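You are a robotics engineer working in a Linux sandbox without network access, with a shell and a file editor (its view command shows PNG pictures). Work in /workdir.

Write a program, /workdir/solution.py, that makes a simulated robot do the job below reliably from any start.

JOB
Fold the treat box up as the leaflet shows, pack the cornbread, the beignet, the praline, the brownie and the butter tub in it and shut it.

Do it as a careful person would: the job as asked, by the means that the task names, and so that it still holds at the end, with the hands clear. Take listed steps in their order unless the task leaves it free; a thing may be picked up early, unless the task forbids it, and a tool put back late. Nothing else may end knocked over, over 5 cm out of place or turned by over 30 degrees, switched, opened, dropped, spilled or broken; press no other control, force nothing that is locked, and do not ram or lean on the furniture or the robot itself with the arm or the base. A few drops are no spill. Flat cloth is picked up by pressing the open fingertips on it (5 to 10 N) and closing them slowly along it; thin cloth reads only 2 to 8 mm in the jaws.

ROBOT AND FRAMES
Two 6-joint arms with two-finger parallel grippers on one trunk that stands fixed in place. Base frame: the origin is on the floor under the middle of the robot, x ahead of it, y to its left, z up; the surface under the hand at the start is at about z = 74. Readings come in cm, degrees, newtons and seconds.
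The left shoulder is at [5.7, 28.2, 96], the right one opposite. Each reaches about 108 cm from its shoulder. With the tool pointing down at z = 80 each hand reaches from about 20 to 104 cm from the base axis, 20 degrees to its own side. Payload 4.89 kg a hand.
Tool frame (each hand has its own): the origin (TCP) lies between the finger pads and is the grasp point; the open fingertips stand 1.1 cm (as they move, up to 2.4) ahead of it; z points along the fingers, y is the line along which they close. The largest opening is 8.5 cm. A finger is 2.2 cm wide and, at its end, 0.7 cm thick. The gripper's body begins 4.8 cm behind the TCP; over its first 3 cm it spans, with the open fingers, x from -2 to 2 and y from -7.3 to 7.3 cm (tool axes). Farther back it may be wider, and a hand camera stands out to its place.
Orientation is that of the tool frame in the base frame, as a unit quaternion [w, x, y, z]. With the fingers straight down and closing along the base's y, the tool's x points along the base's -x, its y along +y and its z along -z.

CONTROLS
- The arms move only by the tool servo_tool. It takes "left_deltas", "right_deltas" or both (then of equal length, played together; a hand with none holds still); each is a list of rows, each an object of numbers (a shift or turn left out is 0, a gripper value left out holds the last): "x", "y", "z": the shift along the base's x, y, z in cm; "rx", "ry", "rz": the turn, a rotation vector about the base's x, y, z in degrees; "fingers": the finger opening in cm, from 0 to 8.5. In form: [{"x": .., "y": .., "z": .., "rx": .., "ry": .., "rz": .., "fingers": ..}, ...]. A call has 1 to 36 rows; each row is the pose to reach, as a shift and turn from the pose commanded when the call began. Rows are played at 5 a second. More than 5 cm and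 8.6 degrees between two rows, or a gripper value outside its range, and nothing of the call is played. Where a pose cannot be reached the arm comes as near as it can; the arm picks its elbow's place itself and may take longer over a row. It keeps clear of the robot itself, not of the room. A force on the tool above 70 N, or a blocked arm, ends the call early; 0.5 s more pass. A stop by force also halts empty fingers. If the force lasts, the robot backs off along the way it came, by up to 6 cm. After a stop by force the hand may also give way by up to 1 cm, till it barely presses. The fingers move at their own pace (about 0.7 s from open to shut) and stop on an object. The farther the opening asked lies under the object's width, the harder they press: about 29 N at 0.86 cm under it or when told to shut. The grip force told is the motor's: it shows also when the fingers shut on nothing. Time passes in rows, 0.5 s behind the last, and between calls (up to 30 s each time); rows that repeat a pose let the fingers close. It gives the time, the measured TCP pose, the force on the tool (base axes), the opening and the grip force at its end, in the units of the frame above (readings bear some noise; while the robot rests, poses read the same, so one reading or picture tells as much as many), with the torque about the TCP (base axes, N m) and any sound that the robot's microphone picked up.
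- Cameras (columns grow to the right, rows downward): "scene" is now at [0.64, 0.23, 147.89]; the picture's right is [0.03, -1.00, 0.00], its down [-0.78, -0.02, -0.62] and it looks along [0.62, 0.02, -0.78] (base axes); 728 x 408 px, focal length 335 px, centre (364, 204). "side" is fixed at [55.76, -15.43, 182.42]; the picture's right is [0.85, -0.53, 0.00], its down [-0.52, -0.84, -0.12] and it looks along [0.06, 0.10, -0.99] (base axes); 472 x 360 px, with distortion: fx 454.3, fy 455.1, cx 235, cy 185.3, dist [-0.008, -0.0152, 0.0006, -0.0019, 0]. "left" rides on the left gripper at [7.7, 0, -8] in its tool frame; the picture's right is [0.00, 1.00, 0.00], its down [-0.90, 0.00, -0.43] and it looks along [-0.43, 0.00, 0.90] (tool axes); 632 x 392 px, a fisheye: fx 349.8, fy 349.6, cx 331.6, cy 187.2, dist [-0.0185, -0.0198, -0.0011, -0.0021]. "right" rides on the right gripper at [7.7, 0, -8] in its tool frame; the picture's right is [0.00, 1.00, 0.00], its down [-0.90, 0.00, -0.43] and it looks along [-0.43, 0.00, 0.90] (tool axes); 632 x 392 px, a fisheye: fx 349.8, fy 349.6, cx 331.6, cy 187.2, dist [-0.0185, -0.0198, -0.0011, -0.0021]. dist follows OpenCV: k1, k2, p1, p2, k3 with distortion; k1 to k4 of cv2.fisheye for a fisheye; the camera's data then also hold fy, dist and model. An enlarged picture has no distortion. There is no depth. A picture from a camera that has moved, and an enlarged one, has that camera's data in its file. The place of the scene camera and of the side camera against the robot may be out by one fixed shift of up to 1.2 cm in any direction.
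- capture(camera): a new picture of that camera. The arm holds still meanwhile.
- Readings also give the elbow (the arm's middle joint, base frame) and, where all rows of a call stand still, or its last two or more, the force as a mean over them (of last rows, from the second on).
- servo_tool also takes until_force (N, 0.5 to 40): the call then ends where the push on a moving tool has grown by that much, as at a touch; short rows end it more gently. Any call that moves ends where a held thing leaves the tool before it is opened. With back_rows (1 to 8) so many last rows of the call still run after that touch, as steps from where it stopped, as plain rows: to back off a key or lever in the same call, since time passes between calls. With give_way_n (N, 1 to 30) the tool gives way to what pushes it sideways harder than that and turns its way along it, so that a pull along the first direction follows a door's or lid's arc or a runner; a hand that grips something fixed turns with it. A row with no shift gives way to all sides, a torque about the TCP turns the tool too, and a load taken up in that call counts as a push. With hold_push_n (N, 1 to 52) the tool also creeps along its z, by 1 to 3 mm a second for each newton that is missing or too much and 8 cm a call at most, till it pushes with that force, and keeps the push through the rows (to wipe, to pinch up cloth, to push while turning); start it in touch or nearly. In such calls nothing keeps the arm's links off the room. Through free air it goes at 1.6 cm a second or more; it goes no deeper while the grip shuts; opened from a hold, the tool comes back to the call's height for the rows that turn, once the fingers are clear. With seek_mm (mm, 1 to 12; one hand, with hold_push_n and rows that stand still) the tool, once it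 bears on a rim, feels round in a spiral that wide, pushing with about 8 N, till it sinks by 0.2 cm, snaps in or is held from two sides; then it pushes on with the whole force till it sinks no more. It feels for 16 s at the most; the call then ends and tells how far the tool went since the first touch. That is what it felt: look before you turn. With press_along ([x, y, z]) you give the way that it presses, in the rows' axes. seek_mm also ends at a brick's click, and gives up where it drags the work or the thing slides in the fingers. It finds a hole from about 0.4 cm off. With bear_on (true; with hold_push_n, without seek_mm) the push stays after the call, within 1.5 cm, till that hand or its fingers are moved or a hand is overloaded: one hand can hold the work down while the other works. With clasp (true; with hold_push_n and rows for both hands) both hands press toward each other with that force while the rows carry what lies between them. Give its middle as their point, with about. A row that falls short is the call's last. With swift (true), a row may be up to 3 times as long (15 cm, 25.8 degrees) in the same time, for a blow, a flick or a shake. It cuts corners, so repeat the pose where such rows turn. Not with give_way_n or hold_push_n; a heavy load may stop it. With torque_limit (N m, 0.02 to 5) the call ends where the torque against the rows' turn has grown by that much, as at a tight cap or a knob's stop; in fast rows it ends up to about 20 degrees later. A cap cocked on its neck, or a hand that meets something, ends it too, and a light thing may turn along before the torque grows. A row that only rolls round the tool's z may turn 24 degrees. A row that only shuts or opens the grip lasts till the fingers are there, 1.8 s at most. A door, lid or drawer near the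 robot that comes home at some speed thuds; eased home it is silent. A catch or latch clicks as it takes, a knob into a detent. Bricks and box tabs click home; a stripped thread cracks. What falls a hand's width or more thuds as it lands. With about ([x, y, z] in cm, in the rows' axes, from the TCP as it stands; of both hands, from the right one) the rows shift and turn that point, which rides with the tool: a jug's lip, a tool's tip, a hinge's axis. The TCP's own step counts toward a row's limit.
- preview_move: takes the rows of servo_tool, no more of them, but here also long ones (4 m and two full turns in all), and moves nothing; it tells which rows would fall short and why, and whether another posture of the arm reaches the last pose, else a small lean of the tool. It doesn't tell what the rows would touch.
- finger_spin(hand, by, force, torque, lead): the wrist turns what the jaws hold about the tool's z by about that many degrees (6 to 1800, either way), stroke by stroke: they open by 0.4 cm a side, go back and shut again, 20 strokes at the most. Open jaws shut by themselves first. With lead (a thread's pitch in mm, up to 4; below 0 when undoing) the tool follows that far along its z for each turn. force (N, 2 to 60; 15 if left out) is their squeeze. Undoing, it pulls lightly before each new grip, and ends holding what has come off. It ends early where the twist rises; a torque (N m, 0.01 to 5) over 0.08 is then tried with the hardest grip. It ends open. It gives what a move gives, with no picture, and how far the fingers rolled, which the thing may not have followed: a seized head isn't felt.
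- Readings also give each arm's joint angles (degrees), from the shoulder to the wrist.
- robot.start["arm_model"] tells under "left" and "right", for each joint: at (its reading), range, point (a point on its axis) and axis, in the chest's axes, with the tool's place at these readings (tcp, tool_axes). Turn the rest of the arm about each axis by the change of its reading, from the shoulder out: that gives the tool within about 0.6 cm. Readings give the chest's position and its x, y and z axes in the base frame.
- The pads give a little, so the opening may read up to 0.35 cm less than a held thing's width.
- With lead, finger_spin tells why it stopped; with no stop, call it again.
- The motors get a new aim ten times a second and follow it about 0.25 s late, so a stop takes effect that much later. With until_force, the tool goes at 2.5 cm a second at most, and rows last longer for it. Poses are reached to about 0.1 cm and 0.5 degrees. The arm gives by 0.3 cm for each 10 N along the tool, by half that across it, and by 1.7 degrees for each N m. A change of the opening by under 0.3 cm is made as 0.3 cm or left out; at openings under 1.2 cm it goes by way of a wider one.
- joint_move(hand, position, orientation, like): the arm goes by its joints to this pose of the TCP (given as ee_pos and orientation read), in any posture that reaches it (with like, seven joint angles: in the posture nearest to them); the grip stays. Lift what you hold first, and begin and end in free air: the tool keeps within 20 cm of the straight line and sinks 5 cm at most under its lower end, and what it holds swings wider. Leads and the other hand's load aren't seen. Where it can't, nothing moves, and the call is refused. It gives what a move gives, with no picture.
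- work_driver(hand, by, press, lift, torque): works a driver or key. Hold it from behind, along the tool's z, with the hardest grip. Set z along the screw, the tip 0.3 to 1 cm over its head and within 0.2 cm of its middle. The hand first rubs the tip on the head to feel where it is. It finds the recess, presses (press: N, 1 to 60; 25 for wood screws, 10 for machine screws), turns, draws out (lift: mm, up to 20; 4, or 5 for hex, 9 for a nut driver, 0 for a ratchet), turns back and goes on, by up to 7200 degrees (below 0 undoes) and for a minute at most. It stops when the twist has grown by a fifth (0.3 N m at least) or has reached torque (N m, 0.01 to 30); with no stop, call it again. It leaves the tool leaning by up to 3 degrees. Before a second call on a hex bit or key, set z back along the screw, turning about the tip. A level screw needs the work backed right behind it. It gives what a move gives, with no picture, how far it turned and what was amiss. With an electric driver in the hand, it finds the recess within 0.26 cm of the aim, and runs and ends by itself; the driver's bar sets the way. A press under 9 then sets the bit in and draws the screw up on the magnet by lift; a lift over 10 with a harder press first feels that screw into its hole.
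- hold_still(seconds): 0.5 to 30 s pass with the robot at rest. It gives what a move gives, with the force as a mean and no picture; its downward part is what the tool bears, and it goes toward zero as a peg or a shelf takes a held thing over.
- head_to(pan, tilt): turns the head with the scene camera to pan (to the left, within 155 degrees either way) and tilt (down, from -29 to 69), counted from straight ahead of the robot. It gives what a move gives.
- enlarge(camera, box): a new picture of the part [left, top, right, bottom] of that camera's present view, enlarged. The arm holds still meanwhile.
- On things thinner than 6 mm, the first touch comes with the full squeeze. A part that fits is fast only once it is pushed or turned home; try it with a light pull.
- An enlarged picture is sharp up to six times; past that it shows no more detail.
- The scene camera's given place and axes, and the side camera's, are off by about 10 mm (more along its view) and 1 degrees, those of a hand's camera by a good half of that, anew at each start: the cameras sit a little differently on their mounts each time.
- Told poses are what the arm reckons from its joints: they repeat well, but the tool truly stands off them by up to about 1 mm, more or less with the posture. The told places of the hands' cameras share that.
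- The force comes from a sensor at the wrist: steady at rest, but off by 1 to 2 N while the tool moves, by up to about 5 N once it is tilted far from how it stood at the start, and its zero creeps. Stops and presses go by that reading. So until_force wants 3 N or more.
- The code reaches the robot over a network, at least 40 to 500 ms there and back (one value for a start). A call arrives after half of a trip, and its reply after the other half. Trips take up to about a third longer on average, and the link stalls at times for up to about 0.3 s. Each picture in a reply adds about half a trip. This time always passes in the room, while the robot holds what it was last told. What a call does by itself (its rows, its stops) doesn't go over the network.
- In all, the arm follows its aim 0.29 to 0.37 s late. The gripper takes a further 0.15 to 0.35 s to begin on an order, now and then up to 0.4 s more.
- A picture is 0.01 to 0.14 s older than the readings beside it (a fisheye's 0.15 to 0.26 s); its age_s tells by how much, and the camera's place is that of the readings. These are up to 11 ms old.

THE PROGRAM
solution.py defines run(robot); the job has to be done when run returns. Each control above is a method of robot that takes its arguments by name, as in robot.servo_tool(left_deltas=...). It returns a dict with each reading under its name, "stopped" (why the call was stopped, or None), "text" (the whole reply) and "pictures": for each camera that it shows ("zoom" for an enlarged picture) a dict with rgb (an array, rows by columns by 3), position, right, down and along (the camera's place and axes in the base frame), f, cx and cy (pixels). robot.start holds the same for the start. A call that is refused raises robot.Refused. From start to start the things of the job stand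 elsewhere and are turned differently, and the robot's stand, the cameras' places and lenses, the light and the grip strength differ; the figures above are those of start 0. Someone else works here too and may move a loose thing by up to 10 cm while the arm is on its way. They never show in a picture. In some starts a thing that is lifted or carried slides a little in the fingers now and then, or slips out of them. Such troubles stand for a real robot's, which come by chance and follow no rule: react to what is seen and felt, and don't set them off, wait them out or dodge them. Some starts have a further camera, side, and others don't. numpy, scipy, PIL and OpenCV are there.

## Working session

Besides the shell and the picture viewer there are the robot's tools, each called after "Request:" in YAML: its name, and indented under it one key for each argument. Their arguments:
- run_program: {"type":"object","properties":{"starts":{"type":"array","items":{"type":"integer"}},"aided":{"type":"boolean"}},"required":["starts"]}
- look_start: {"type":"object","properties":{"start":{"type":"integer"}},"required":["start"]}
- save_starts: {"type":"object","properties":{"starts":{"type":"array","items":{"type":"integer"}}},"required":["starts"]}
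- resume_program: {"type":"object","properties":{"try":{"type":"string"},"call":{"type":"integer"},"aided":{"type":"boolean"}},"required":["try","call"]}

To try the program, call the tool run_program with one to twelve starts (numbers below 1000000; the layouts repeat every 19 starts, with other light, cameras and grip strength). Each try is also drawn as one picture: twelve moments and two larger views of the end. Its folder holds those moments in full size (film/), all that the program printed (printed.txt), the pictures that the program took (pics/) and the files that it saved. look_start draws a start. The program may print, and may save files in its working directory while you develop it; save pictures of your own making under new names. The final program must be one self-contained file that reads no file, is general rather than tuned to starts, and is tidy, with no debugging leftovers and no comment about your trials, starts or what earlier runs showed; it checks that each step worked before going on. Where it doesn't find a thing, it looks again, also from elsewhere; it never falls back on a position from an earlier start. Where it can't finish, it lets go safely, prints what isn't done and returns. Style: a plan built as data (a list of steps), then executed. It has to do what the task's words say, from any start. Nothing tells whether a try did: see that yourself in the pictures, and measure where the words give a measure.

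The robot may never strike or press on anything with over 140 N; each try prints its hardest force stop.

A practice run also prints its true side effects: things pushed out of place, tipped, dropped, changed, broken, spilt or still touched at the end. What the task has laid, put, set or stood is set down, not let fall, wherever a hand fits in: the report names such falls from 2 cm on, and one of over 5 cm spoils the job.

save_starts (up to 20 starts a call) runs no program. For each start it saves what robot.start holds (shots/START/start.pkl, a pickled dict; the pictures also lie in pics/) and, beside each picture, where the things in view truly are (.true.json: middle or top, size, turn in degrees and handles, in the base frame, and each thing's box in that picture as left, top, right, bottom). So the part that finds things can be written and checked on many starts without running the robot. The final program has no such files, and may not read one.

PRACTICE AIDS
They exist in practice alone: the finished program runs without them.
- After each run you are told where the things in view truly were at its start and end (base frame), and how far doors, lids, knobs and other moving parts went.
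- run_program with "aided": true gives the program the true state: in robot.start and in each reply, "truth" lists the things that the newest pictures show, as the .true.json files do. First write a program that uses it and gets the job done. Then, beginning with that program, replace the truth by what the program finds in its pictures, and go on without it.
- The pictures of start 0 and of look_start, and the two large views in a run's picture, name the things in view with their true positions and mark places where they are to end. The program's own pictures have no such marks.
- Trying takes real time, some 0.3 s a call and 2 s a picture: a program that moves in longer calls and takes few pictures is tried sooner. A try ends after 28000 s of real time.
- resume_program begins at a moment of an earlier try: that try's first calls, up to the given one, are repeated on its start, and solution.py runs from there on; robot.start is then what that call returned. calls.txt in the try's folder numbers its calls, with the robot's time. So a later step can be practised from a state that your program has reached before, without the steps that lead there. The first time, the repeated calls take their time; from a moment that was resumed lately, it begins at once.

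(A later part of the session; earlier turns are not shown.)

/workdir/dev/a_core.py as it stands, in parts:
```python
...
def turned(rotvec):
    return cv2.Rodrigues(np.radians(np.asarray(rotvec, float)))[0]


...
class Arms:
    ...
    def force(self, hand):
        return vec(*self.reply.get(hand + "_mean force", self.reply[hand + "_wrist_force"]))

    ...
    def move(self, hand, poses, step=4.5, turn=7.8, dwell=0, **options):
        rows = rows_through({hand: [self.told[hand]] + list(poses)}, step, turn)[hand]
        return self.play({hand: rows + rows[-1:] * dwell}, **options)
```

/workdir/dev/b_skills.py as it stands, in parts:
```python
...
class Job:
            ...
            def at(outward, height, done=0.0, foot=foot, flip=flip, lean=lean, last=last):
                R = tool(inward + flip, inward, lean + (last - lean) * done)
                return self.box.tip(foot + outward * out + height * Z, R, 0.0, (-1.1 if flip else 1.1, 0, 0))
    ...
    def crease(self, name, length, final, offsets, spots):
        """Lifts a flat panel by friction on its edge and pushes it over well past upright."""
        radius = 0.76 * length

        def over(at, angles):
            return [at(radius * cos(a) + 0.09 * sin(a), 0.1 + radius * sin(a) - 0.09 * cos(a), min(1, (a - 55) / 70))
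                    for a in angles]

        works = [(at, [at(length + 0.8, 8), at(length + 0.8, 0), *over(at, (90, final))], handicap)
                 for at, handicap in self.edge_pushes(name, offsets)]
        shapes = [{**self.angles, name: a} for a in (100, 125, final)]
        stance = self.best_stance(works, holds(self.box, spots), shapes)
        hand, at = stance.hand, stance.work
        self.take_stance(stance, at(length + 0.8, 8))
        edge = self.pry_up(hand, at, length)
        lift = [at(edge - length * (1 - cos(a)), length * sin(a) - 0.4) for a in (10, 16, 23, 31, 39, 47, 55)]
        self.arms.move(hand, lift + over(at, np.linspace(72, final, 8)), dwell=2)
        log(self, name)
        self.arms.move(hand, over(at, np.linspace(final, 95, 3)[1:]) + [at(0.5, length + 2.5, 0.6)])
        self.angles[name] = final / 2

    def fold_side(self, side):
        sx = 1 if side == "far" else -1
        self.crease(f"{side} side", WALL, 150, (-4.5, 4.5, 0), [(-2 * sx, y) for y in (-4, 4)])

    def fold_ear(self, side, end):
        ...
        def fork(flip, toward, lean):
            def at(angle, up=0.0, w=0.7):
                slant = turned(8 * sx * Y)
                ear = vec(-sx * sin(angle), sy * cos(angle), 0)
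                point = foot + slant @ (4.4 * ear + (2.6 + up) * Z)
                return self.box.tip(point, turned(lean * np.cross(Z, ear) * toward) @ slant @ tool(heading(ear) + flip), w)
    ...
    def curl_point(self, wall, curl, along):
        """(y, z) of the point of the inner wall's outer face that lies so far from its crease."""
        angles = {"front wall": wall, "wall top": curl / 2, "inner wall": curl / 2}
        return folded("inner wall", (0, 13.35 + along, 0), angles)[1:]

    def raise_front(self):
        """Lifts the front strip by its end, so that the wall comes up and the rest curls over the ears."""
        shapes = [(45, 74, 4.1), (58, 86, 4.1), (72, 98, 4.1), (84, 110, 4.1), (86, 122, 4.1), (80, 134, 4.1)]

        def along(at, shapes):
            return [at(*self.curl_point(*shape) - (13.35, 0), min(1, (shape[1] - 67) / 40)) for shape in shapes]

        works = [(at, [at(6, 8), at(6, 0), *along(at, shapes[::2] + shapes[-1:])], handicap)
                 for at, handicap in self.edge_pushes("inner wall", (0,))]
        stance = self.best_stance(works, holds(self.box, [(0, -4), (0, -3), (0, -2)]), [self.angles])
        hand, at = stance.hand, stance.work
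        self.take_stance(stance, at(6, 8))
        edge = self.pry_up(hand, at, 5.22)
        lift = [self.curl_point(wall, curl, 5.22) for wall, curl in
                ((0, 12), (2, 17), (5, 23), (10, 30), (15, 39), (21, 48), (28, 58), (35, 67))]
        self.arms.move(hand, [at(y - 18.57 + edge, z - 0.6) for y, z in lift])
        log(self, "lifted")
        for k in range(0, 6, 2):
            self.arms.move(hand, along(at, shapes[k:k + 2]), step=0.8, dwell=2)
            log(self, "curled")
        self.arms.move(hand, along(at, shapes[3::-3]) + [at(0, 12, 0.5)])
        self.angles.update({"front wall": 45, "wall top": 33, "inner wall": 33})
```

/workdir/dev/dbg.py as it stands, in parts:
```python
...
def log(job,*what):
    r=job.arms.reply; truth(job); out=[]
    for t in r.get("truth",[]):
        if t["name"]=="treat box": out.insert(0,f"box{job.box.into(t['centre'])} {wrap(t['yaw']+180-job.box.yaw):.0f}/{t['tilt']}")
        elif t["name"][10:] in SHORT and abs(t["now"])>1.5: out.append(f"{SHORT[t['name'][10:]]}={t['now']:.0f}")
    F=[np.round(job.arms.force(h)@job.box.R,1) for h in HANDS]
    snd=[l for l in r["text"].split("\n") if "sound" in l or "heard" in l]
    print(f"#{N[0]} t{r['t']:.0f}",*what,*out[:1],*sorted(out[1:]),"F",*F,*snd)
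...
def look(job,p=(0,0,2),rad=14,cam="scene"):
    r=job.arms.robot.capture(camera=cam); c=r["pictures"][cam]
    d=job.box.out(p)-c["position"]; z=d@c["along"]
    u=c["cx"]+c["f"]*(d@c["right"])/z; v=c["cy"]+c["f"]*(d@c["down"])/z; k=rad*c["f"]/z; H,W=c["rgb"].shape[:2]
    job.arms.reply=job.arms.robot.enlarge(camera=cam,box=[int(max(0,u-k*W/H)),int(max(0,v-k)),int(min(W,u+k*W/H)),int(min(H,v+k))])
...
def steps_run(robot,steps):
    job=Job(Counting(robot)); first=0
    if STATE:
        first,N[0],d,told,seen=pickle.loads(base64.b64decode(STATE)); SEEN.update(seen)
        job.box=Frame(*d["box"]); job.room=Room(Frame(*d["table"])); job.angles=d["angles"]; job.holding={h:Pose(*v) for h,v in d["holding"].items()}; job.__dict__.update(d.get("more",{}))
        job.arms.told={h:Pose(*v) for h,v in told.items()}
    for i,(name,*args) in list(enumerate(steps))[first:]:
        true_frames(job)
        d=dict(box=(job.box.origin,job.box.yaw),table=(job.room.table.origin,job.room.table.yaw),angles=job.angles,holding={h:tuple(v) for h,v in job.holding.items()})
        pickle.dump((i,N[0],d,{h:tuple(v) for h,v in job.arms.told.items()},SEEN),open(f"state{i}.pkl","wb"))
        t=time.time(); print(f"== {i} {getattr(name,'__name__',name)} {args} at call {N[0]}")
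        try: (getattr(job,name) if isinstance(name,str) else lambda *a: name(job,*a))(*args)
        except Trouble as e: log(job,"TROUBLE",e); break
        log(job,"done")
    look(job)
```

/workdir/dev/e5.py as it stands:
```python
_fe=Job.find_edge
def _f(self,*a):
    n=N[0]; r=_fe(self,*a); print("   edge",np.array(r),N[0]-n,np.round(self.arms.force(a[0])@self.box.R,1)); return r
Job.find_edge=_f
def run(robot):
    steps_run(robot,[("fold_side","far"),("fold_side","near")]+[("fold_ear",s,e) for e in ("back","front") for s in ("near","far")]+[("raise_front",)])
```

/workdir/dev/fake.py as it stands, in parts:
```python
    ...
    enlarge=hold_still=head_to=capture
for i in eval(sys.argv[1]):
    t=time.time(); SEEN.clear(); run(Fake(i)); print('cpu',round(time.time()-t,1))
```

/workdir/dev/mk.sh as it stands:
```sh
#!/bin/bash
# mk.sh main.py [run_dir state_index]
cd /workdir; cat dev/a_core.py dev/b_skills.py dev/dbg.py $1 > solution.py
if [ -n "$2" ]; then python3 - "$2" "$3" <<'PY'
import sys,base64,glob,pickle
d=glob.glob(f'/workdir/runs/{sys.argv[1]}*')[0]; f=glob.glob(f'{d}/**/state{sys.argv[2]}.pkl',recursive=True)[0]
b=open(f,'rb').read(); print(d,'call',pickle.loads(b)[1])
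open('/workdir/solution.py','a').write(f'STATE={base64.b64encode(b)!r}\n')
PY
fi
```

Request:
resume_program:
  try: "019_start5"
  call: 51
  aided: true

```text
start 5: the program ran to its end; ended at 161 s after 17 calls; force stops 0; side effects: treat box is still touched; picture: runs/022_start5/film.png
truly, at the start (base frame, cm): treat box middle [68.9, -23.1, 74.1], turned 178.0 degrees; cornbread middle [57.0, 21.4, 75.9], turned -86.0 degrees; treat box inside top [68.9, -23.2, 74.2], turned 178.0 degrees; beignet middle [57.0, 5.4, 76.0], turned -87.0 degrees; praline middle [65.2, 17.3, 75.7], turned -70.0 degrees; brownie middle [57.0, 13.4, 75.8], turned -96.0 degrees; butter tub middle [65.2, 9.3, 75.9], turned -90.0 degrees; treat box right side middle [57.6, -22.6, 74.1], turned to -0.0 degrees (shut 90.0, open 0.0); treat box right front ear middle [58.0, -12.5, 74.1], turned to -0.0 degrees (shut 90.0, open 0.0); treat box right back ear middle [57.2, -32.7, 74.1], turned to 0.0 degrees (shut 90.0, open 0.0); treat box front wall middle [69.3, -12.9, 74.1], turned to -0.0 degrees (shut 90.0, open 0.0); box leaflet middle [81.9, 20.5, 87.3], turned -90.0 degrees; treat box wall top middle [69.4, -10.0, 74.1], turned to -0.0 degrees (shut 90.0, open 0.0); treat box inner wall middle [69.5, -7.1, 74.1], turned to -0.0 degrees (shut 90.0, open 0.0); treat box back wall middle [68.5, -33.3, 74.1], turned to -0.0 degrees (shut 90.0, open 0.0); teal cutting board middle [61.0, 13.4, 74.4], turned -90.0 degrees
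truly, at the end (base frame, cm): treat box middle [69.4, -23.3, 74.1], turned 178.0 degrees; cornbread middle [57.0, 21.4, 75.9], turned -86.0 degrees; treat box inside top [69.4, -23.4, 74.2], turned 178.0 degrees; beignet middle [57.0, 5.4, 76.0], turned -87.0 degrees; praline middle [65.2, 17.3, 75.7], turned -70.0 degrees; brownie middle [57.0, 13.4, 75.8], turned -96.0 degrees; butter tub middle [65.2, 9.3, 75.9], turned -90.0 degrees; treat box back wall middle [69.0, -33.5, 74.1], turned to 0.1 degrees (shut 90.0, open 0.0); treat box right back ear middle [62.5, -31.0, 77.4], turned to 76.5 degrees (shut 90.0, open 0.0); treat box left back ear middle [75.7, -31.5, 77.4], turned to 74.5 degrees (shut 90.0, open 0.0); treat box inner wall middle [69.8, -11.8, 80.6], turned to 7.6 degrees (shut 90.0, open 0.0); treat box left side middle [78.7, -23.6, 76.7], turned to 75.3 degrees (shut 90.0, open 0.0); treat box right side middle [60.1, -23.0, 76.7], turned to 74.7 degrees (shut 90.0, open 0.0); treat box wall top middle [69.8, -11.6, 77.8], turned to 47.4 degrees (shut 90.0, open 0.0); treat box front wall middle [69.7, -13.7, 75.8], turned to 39.1 degrees (shut 90.0, open 0.0); treat box right front ear middle [63.1, -15.1, 77.4], turned to 75.0 degrees (shut 90.0, open 0.0)
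truly, parts that move: treat box right side turns from 90 (shut) to 0 (open) degrees: -0 at the start, -0 to 91.6 on the way, 74.7 at the end; treat box right front ear turns from 90 (shut) to 0 (open) degrees: -0 at the start, -0 to 130.1 on the way, 75 at the end; treat box right back ear turns from 90 (shut) to 0 (open) degrees: 0 at the start, 0 to 76.6 on the way, 76.5 at the end; treat box front wall turns from 90 (shut) to 0 (open) degrees: -0 at the start, -0 to 76.6 on the way, 39.1 at the end; treat box wall top turns from 90 (shut) to 0 (open) degrees: -0 at the start, -0 to 88 on the way, 47.4 at the end; treat box inner wall turns from 90 (shut) to 0 (open) degrees: -0 at the start, -0 to 20.5 on the way, 7.6 at the end; treat box back wall turns from 90 (shut) to 0 (open) degrees: -0 at the start, -0 to 0.2 on the way, 0.1 at the end; treat box left front ear turns from 90 (shut) to 0 (open) degrees: 74.1 at the start, 74.1 to 130.2 on the way, 129.4 at the end
== 6 raise_front [] at call 51
  stance 1.9 left cam90 lean13@-90 hold[-0. -4.] cam-90 lean25@-90
   edge [4.94 0.06] 4 [-0.9  6.2  0.8]
#61 t149 pried box[ 0.1 -0.1  0.1] 0/0 fbe=75 fs=71 iw=3 nbe=76 nfe=75 ns=72 wt=2 F [0.1 5.6 0.6] [-2.7 -2.  18.4]
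#62 t152 lifted box[ 0.1 -0.1  0.1] 0/0 fbe=75 ffe=74 fw=29 iw=17 nbe=76 nfe=75 ns=72 wt=58 F [0.3 1.8 0.4] [-2.5 -2.2 18.8]
#63 t155 curled box[ 0.1 -0.1  0.1] 0/0 fbe=75 ffe=75 fw=45 iw=17 nbe=76 nfe=75 ns=72 wt=79 F [0.2 1.7 0.6] [-2.4 -2.1 18.5]
#64 t157 curled box[ 0.1 -0.1  0.1] 0/0 fbe=74 ffe=130 fs=92 fw=77 iw=17 nbe=76 nfe=130 wt=88 F [ 0.4 -1.9  9.2] [-2.1 -2.2 18.2]
#65 t159 curled box[ 0.1 -0.1  0.1] 0/0 fbe=74 ffe=129 fw=76 iw=20 nbe=76 nfe=129 ns=92 wt=86 F [ -1.4 -14.9  30. ] [-1.3 -1.5 17.1]
#66 t160 done box[ 0.1 -0.1  0.1] 0/0 fbe=74 fs=75 fw=39 iw=8 nbe=76 nfe=75 ns=75 wt=47 F [ 0.5  0.2 -0.7] [-2.2 -2.5 17.7]
```

```bash
cd /workdir; python3 - <<'EOF'
s=open('dev/b_skills.py').read()
s=s.replace("shapes = [(45, 74, 4.1), (58, 86, 4.1), (72, 98, 4.1), (84, 110, 4.1), (86, 122, 4.1), (80, 134, 4.1)]","shapes = [(48, 62, 4.1), (62, 60, 4.1), (77, 60, 4.1), (91, 62, 4.1), (93, 75, 4.1), (93, 88, 4.1), (93, 100, 4.1), (93, 112, 4.1), (92, 124, 4.1), (90, 136, 4.1)]")
s=s.replace('''angles = {"front wall": wall, "wall top": curl / 2, "inner wall": curl / 2}''','''top = min(0.78 * curl, 90)
        angles = {"front wall": wall, "wall top": top, "inner wall": curl - top}''')
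s=s.replace("min(1, (shape[1] - 67) / 40)","min(1, (shape[0] + shape[1] - 100) / 60)")
s=s.replace('''        for k in range(0, 6, 2):
            self.arms.move(hand, along(at, shapes[k:k + 2]), step=0.8, dwell=2)
            log(self, "curled")
        self.arms.move(hand, along(at, shapes[3::-3]) + [at(0, 12, 0.5)])''','''        for k in range(10):
            self.arms.move(hand, along(at, shapes[k:k + 1]), step=0.8, dwell=0)
            log(self, "curled", shapes[k][:2])
        look(self)
        self.arms.move(hand, along(at, shapes[7::-2]) + [at(0, 12, 0.5)])''')
s=s.replace("(21, 48), (28, 58), (35, 67))]","(21, 47), (28, 54), (36, 60))]")
open('dev/b_skills.py','w').write(s)
EOF
dev/mk.sh dev/e5.py 019 6
```

```text
/workdir/runs/019_start5 call 51
```

Request:
resume_program:
  try: "019_start5"
  call: 51
  aided: true

```text
start 5: the program ran to its end; ended at 162 s after 23 calls; force stops 1, the hardest at 70 N; side effects: treat box is still touched; treat box inner is still touched; picture: runs/023_start5/film.png
truly, at the start (base frame, cm): treat box middle [68.9, -23.1, 74.1], turned 178.0 degrees; cornbread middle [57.0, 21.4, 75.9], turned -86.0 degrees; treat box inside top [68.9, -23.2, 74.2], turned 178.0 degrees; beignet middle [57.0, 5.4, 76.0], turned -87.0 degrees; praline middle [65.2, 17.3, 75.7], turned -70.0 degrees; brownie middle [57.0, 13.4, 75.8], turned -96.0 degrees; butter tub middle [65.2, 9.3, 75.9], turned -90.0 degrees; treat box right side middle [57.6, -22.6, 74.1], turned to -0.0 degrees (shut 90.0, open 0.0); treat box right front ear middle [58.0, -12.5, 74.1], turned to -0.0 degrees (shut 90.0, open 0.0); treat box right back ear middle [57.2, -32.7, 74.1], turned to 0.0 degrees (shut 90.0,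 open 0.0); treat box front wall middle [69.3, -12.9, 74.1], turned to -0.0 degrees (shut 90.0, open 0.0); box leaflet middle [81.9, 20.5, 87.3], turned -90.0 degrees; treat box wall top middle [69.4, -10.0, 74.1], turned to -0.0 degrees (shut 90.0, open 0.0); treat box inner wall middle [69.5, -7.1, 74.1], turned to -0.0 degrees (shut 90.0, open 0.0); treat box back wall middle [68.5, -33.3, 74.1], turned to -0.0 degrees (shut 90.0, open 0.0); teal cutting board middle [61.0, 13.4, 74.4], turned -90.0 degrees
truly, at the end (base frame, cm): treat box middle [69.4, -23.3, 74.1], turned 178.0 degrees; cornbread middle [57.0, 21.4, 75.9], turned -86.0 degrees; treat box inside top [69.4, -23.4, 74.2], turned 178.0 degrees; beignet middle [57.0, 5.4, 76.0], turned -87.0 degrees; praline middle [65.2, 17.3, 75.7], turned -70.0 degrees; brownie middle [57.0, 13.4, 75.8], turned -96.0 degrees; butter tub middle [65.2, 9.3, 75.9], turned -90.0 degrees; treat box inner wall middle [69.6, -18.8, 79.4], turned to 11.4 degrees (shut 90.0, open 0.0); treat box wall top middle [69.7, -15.9, 79.5], turned to 83.6 degrees (shut 90.0, open 0.0); treat box right back ear middle [63.4, -31.0, 76.7], turned to 76.5 degrees (shut 90.0, open 0.0); treat box front wall middle [69.7, -15.8, 76.8], turned to 88.6 degrees (shut 90.0, open 0.0); treat box back wall middle [69.1, -33.4, 74.1], turned to 0.0 degrees (shut 90.0, open 0.0); treat box left back ear middle [74.9, -31.5, 76.7], turned to 74.5 degrees (shut 90.0, open 0.0); treat box right front ear middle [63.3, -17.7, 76.7], turned to 129.8 degrees (shut 90.0, open 0.0); treat box left front ear middle [75.9, -18.1, 76.7], turned to 128.8 degrees (shut 90.0, open 0.0); treat box right side middle [60.9, -23.0, 76.8], turned to 90.8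 degrees (shut 90.0, open 0.0)
truly, parts that move: treat box right side turns from 90 (shut) to 0 (open) degrees: -0 at the start, -0 to 90.8 on the way, 90.8 at the end; treat box right front ear turns from 90 (shut) to 0 (open) degrees: -0 at the start, -0 to 132.6 on the way, 129.8 at the end; treat box right back ear turns from 90 (shut) to 0 (open) degrees: 0 at the start, 0 to 76.6 on the way, 76.5 at the end; treat box front wall turns from 90 (shut) to 0 (open) degrees: -0 at the start, -0 to 94.1 on the way, 88.6 at the end; treat box wall top turns from 90 (shut) to 0 (open) degrees: -0 at the start, -0 to 83.6 on the way, 83.6 at the end; treat box inner wall turns from 90 (shut) to 0 (open) degrees: -0 at the start, -0 to 18.3 on the way, 11.4 at the end; treat box back wall turns from 90 (shut) to 0 (open) degrees: -0 at the start, -0 to 0.1 on the way, 0 at the end; treat box left front ear turns from 90 (shut) to 0 (open) degrees: 74.1 at the start, 74.1 to 132.6 on the way, 128.8 at the end
== 6 raise_front [] at call 51
  stance 2.0 left cam90 lean13@-90 hold[-0. -4.] cam-150 lean25@-150
   edge [4.95 0.05] 4 [-0.5  6.7  1.2]
#61 t148 pried box[ 0.1 -0.1  0.1] 0/0 fbe=75 fs=71 iw=2 nbe=76 nfe=75 ns=72 wt=2 F [-0.4  6.2  0.6] [-2.5 -1.6 17.2]
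#62 t150 lifted box[ 0.1 -0.1  0.1] 0/0 fbe=75 ffe=74 fw=30 iw=18 nbe=76 nfe=75 ns=72 wt=53 F [ 1.1  1.8 -0.1] [-2.  -1.3 16.9]
#63 t152 curled (48, 62) box[ 0.1 -0.1  0.1] 0/0 fbe=75 ffe=74 fw=36 iw=18 nbe=76 nfe=75 ns=72 wt=60 F [-0.2  2.1  0.6] [-2.1 -2.  17.4]
#64 t154 curled (62, 60) box[ 0.1 -0.1  0.1] 0/0 fbe=75 ffe=74 fw=49 iw=16 nbe=76 nfe=75 ns=72 wt=61 F [-0.8  1.3  0.5] [-1.9 -1.8 17.1]
#65 t155 curled (77, 60) box[ 0.1 -0.1  0.1] 0/0 fbe=75 ffe=79 fw=63 iw=16 nbe=76 nfe=79 ns=70 wt=63 F [-0.4  1.6  1.7] [-2.  -1.5 17. ]
#66 t156 curled (91, 62) box[ 0.1 -0.1  0.1] 0/0 fbe=75 ffe=103 fw=79 iw=16 nbe=76 nfe=103 ns=71 wt=62 F [-0.   0.3  3. ] [-1.7 -2.  17. ]
#67 t157 curled (93, 75) box[ 0.1 -0.1  0.1] 0/0 fbe=75 ffe=119 fw=89 iw=16 nbe=76 nfe=119 ns=76 wt=62 F [-0.5 -0.2  4. ] [-1.8 -1.5 17.1]
#68 t158 curled (93, 88) box[ 0.1 -0.1  0.1] 0/0 fbe=75 ffe=128 fw=93 iw=17 nbe=76 nfe=128 ns=80 wt=63 F [-0.  -2.3 13. ] [-1.3 -1.4 16.4]
#69 t159 curled (93, 100) box[ 0.1 -0.1  0.1] 0/0 fbe=74 ffe=132 fw=94 iw=16 nbe=76 nfe=132 ns=85 wt=68 F [-2.4 -4.7 24.2] [-0.  -2.3 17.8]
#70 t160 curled (93, 112) box[ 0.1 -0.1  0.1] 0/0 fbe=74 ffe=133 fw=94 iw=15 nbe=76 nfe=133 ns=85 wt=70 F [-6.2 -9.2 38.6] [ 1.2 -1.8 17.7]
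#71 t161 curled (92, 124) box[ 0.1 -0.1  0.1] 0/0 fbe=74 ffe=132 fw=92 iw=12 nbe=76 nfe=132 ns=87 wt=76 F [ -6.8 -13.8  46.5] [ 1.7 -1.5 17.4]
72 ['stopped in row 1 (left hand): the force on the tool passed its limit at 70 N (the readings are from after the stop); the commanded pose is now the measured one'] [33.3, 60.8, 0.0, 46.3, 112.0, 83.5, -58.6] [-4.2, 37.0, 0.0, 116.7, 176.0, 77.0, -29.7]
#72 t162 TROUBLE a move ended early (stopped in row 1 (left hand): the force on the tool passed its limit at 70 N (the readings are from after the stop); the commanded pose is now the measured one) box[ 0.1 -0.1  0.1] 0/0 fbe=74 ffe=129 fw=88 iw=11 nbe=76 nfe=130 ns=91 wt=84 F [-1.7  0.2  4.9] [-1.6 -0.6  3.9]
```

```bash
cd /workdir; python3 - <<'EOF'
s=open('dev/b_skills.py').read()
s=s.replace('''        self.arms.move(hand, lift + over(at, np.linspace(72, final, 8)), dwell=2)
        log(self, name)
''','''        self.arms.move(hand, lift + over(at, np.linspace(72, 145, 7)), dwell=1)
        log(self, name)
        for a in np.arange(152, final + 1, 6):
            self.arms.move(hand, over(at, [a]), step=0.2, dwell=1)
            log(self, a)
''')
s=s.replace('''WALL, 150, (-4.5, 4.5, 0)''','''WALL, 165 if sx > 0 else 177, (-4.5, 4.5, 0)''')
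s=s.replace("slant = turned(8 * sx * Y)","slant = turned(2 * sx * Y)")
s=s.replace("self.angles[name] = final / 2","self.angles[name] = 85")
open('dev/b_skills.py','w').write(s)
EOF
dev/mk.sh dev/e5.py; python3 dev/fake.py "[5]" | grep -v "^#" | tail -3
```

```text
== 0 fold_side ['far'] at call 0
  stance 1.2 right cam-180 lean13@-180 hold[-2.  4.] cam60 lean25@60
cpu 0.9
```

```bash
cd /workdir; sed -i 's/^for i in eval/Job.find_edge=lambda s,h,at,L:(L-0.3,0.06)\nfor i in eval/' dev/fake.py; python3 - <<'EOF'
s=open('/workdir/dev/b_skills.py').read()
s=s.replace('''            log(self, "curled", shapes[k][:2])
''','''            log(self, "curled", shapes[k][:2])
            if self.arms.force(hand)[2] > 15: break
''')
open('/workdir/dev/b_skills.py','w').write(s)
s=open('/workdir/dev/dbg.py').read()
s=s.replace('''        log(job,"done")''','''        log(job,"done")''')
open('/workdir/dev/dbg.py','w').write(s)
EOF
sed -i '/log(self, "forked")/d; /log(self, "ear"/d' dev/b_skills.py; dev/mk.sh dev/e5.py; python3 dev/fake.py "[5]" | grep -v "^#" | tail -3
```

```text
== 6 raise_front [] at call 55
  stance 2.0 left cam90 lean13@-90 hold[-0. -4.] cam-150 lean25@-150
cpu 7.1
```

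Request:
run_program:
  starts: [5]
  aided: true

```text
start 5: the program ran to its end; ended at 87 s after 42 calls; force stops 0; side effects: none; picture: runs/024_start5/film.png
truly, at the start (base frame, cm): treat box middle [68.9, -23.1, 74.1], turned 178.0 degrees; cornbread middle [57.0, 21.4, 75.9], turned -86.0 degrees; treat box inside top [68.9, -23.2, 74.2], turned 178.0 degrees; beignet middle [57.0, 5.4, 76.0], turned -87.0 degrees; praline middle [65.2, 17.3, 75.7], turned -70.0 degrees; brownie middle [57.0, 13.4, 75.8], turned -96.0 degrees; butter tub middle [65.2, 9.3, 75.9], turned -90.0 degrees; treat box right side middle [57.6, -22.6, 74.1], turned to -0.0 degrees (shut 90.0, open 0.0); treat box right front ear middle [58.0, -12.5, 74.1], turned to -0.0 degrees (shut 90.0, open 0.0); treat box right back ear middle [57.2, -32.7, 74.1], turned to 0.0 degrees (shut 90.0, open 0.0); treat box front wall middle [69.3, -12.9, 74.1], turned to -0.0 degrees (shut 90.0, open 0.0); box leaflet middle [81.9, 20.5, 87.3], turned -90.0 degrees; treat box wall top middle [69.4, -10.0, 74.1], turned to -0.0 degrees (shut 90.0, open 0.0); treat box inner wall middle [69.5, -7.1, 74.1], turned to -0.0 degrees (shut 90.0, open 0.0); treat box back wall middle [68.5, -33.3, 74.1], turned to -0.0 degrees (shut 90.0, open 0.0); teal cutting board middle [61.0, 13.4, 74.4], turned -90.0 degrees
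truly, at the end (base frame, cm): treat box middle [69.0, -23.2, 74.1], turned 177.0 degrees; cornbread middle [57.0, 21.4, 75.9], turned -86.0 degrees; treat box inside top [69.0, -23.4, 74.2], turned 177.0 degrees; beignet middle [57.0, 5.4, 76.0], turned -87.0 degrees; praline middle [65.2, 17.3, 75.7], turned -70.0 degrees; brownie middle [57.0, 13.4, 75.8], turned -96.0 degrees; butter tub middle [65.2, 9.3, 75.9], turned -90.0 degrees; treat box left side middle [77.8, -23.8, 76.8], turned to 86.4 degrees (shut 90.0, open 0.0); treat box front wall middle [69.7, -13.1, 74.1], turned to 0.2 degrees (shut 90.0, open 0.0); treat box back wall middle [68.4, -33.4, 74.1], turned to 0.0 degrees (shut 90.0, open 0.0); treat box right back ear middle [57.2, -32.6, 74.4], turned to 0.1 degrees (shut 90.0, open 0.0); treat box left front ear middle [79.6, -14.0, 76.7], turned to -25.2 degrees (shut 90.0, open 0.0); treat box wall top middle [69.8, -10.2, 74.1], turned to -0.0 degrees (shut 90.0, open 0.0); treat box right side middle [57.8, -22.6, 74.4], turned to 6.7 degrees (shut 90.0, open 0.0); treat box inner wall middle [70.0, -7.3, 74.1], turned to -0.0 degrees (shut 90.0, open 0.0); treat box right front ear middle [58.4, -12.4, 74.4], turned to 0.0 degrees (shut 90.0, open 0.0)
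truly, parts that move: treat box right side turns from 90 (shut) to 0 (open) degrees: -0 at the start, -0 to 6.7 on the way, 6.7 at the end; treat box right front ear turns from 90 (shut) to 0 (open) degrees: -0 at the start, -0 to -0 on the way, 0 at the end; treat box right back ear turns from 90 (shut) to 0 (open) degrees: 0 at the start, 0 to 0.1 on the way, 0.1 at the end; treat box front wall turns from 90 (shut) to 0 (open) degrees: -0 at the start, -0 to 0.2 on the way, 0.2 at the end; treat box wall top turns from 90 (shut) to 0 (open) degrees: -0 at the start, -0 to -0 on the way, -0 at the end; treat box inner wall turns from 90 (shut) to 0 (open) degrees: -0 at the start, -0 to -0 on the way, -0 at the end; treat box back wall turns from 90 (shut) to 0 (open) degrees: -0 at the start, -0 to 0.2 on the way, 0 at the end; treat box left side turns from 90 (shut) to 0 (open) degrees: -0 at the start, -0 to 157.1 on the way, 86.4 at the end
== 0 fold_side ['far'] at call 0
  stance 1.2 right cam-180 lean13@-180 hold[-2.  4.] cam60 lean25@60
   edge [5.07 0.09] 4 [ 6.8 -1.6 -0. ]
#9 t21 pried box[-0.1 -0.   0.1] -1/0 fs=14 F [-6.4  2.5 17.3] [ 7.1 -0.7  1.5]
#10 t24 far side box[-0.1 -0.   0.1] -1/0 fbe=-6 ffe=-6 fs=142 F [-6.1  2.5 16.9] [ 4.3 -0.   2.4]
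#11 t26 152 box[-0.1 -0.   0.1] -1/0 fbe=-18 ffe=-18 fs=146 F [-6.  2. 17.] [5.1 0.2 4.7]
#12 t27 158 box[-0.1 -0.   0.1] -1/0 fbe=-29 ffe=-29 fs=151 F [-5.8  2.2 17. ] [2.9 0.  7.4]
#13 t29 164 box[-0.1 -0.   0.1] -1/0 fbe=-53 ffe=-53 fs=157 F [-5.4  2.1 17.1] [ 2.3 -0.   7.6]
#14 t30 done box[-0.1 -0.   0.1] -1/0 fbe=-25 ffe=-25 fs=87 F [-6.   2.4 18.2] [-0.1 -0.6 -0.5]
== 1 fold_side ['near'] at call 14
  stance 2.0 left cam-0 lean13@0 hold[ 2. -4.] cam60 lean38@-120
   edge [5.06 0.05] 4 [-6.5  0.3  3.1]
#24 t52 pried box[ 0.2  -0.09  0.1 ] 0/0 fbe=-25 fs=86 F [-3.9  0.7  1.1] [-2.   0.2 17.6]
#25 t56 near side box[ 0.3  -0.08  0.1 ] 0/0 fbe=-25 fs=86 ns=7 F [-0.4  0.1  0.9] [ 0.3 -0.6 17.5]
#26 t57 152 box[ 0.3  -0.08  0.1 ] 0/0 fbe=-25 fs=86 ns=7 F [ 0.3 -0.2  0.6] [ 0.4 -0.6 17.2]
#27 t59 158 box[ 0.3  -0.08  0.1 ] 0/0 fbe=-25 fs=86 ns=7 F [-0.2 -0.7  0.1] [ 0.2 -0.5 17.5]
#28 t60 164 box[ 0.3  -0.08  0.1 ] 0/0 fbe=-25 fs=86 ns=7 F [-0.2  0.4  1. ] [ 0.2 -0.6 17.5]
#29 t62 170 box[ 0.3  -0.08  0.1 ] 0/0 fbe=-25 fs=86 ns=7 F [-0.3  0.4  0.2] [ 0.2 -0.6 17.7]
#30 t63 176 box[ 0.3  -0.08  0.1 ] 0/0 fbe=-25 fs=86 ns=7 F [-0.3  0.3  0.4] [ 0.  -0.6 17.7]
#31 t64 done box[ 0.3  -0.08  0.1 ] 0/0 fbe=-25 fs=86 ns=7 F [-0.4  0.4 -0.3] [ 1.  -0.7 16.9]
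== 2 fold_ear ['near', 'back'] at call 31
  stance 2.0 right cam90 lean2@180 hold[0. 2.] cam60 lean25@60
#39 t86 done box[0.  0.  0.1] 0/0 ffe=-25 fs=86 ns=7 F [-5.2  2.2 18.9] [ 0.1 -0.4  0.2]
== 3 fold_ear ['far', 'back'] at call 39
  stance 2.0 right cam-90 lean2@-0 hold[-3.  2.] cam150 lean25@150
#40 t87 TROUBLE a move ended early (stopped in row 3 (left hand): the held thing left the tool; the commanded pose is now the measured one) box[-0.1  -0.01  0.1 ] 0/0 ffe=-25 fs=86 ns=7 F [-1.4 -0.1 -0.3] [ 0.3 -0.4  0.2]
```

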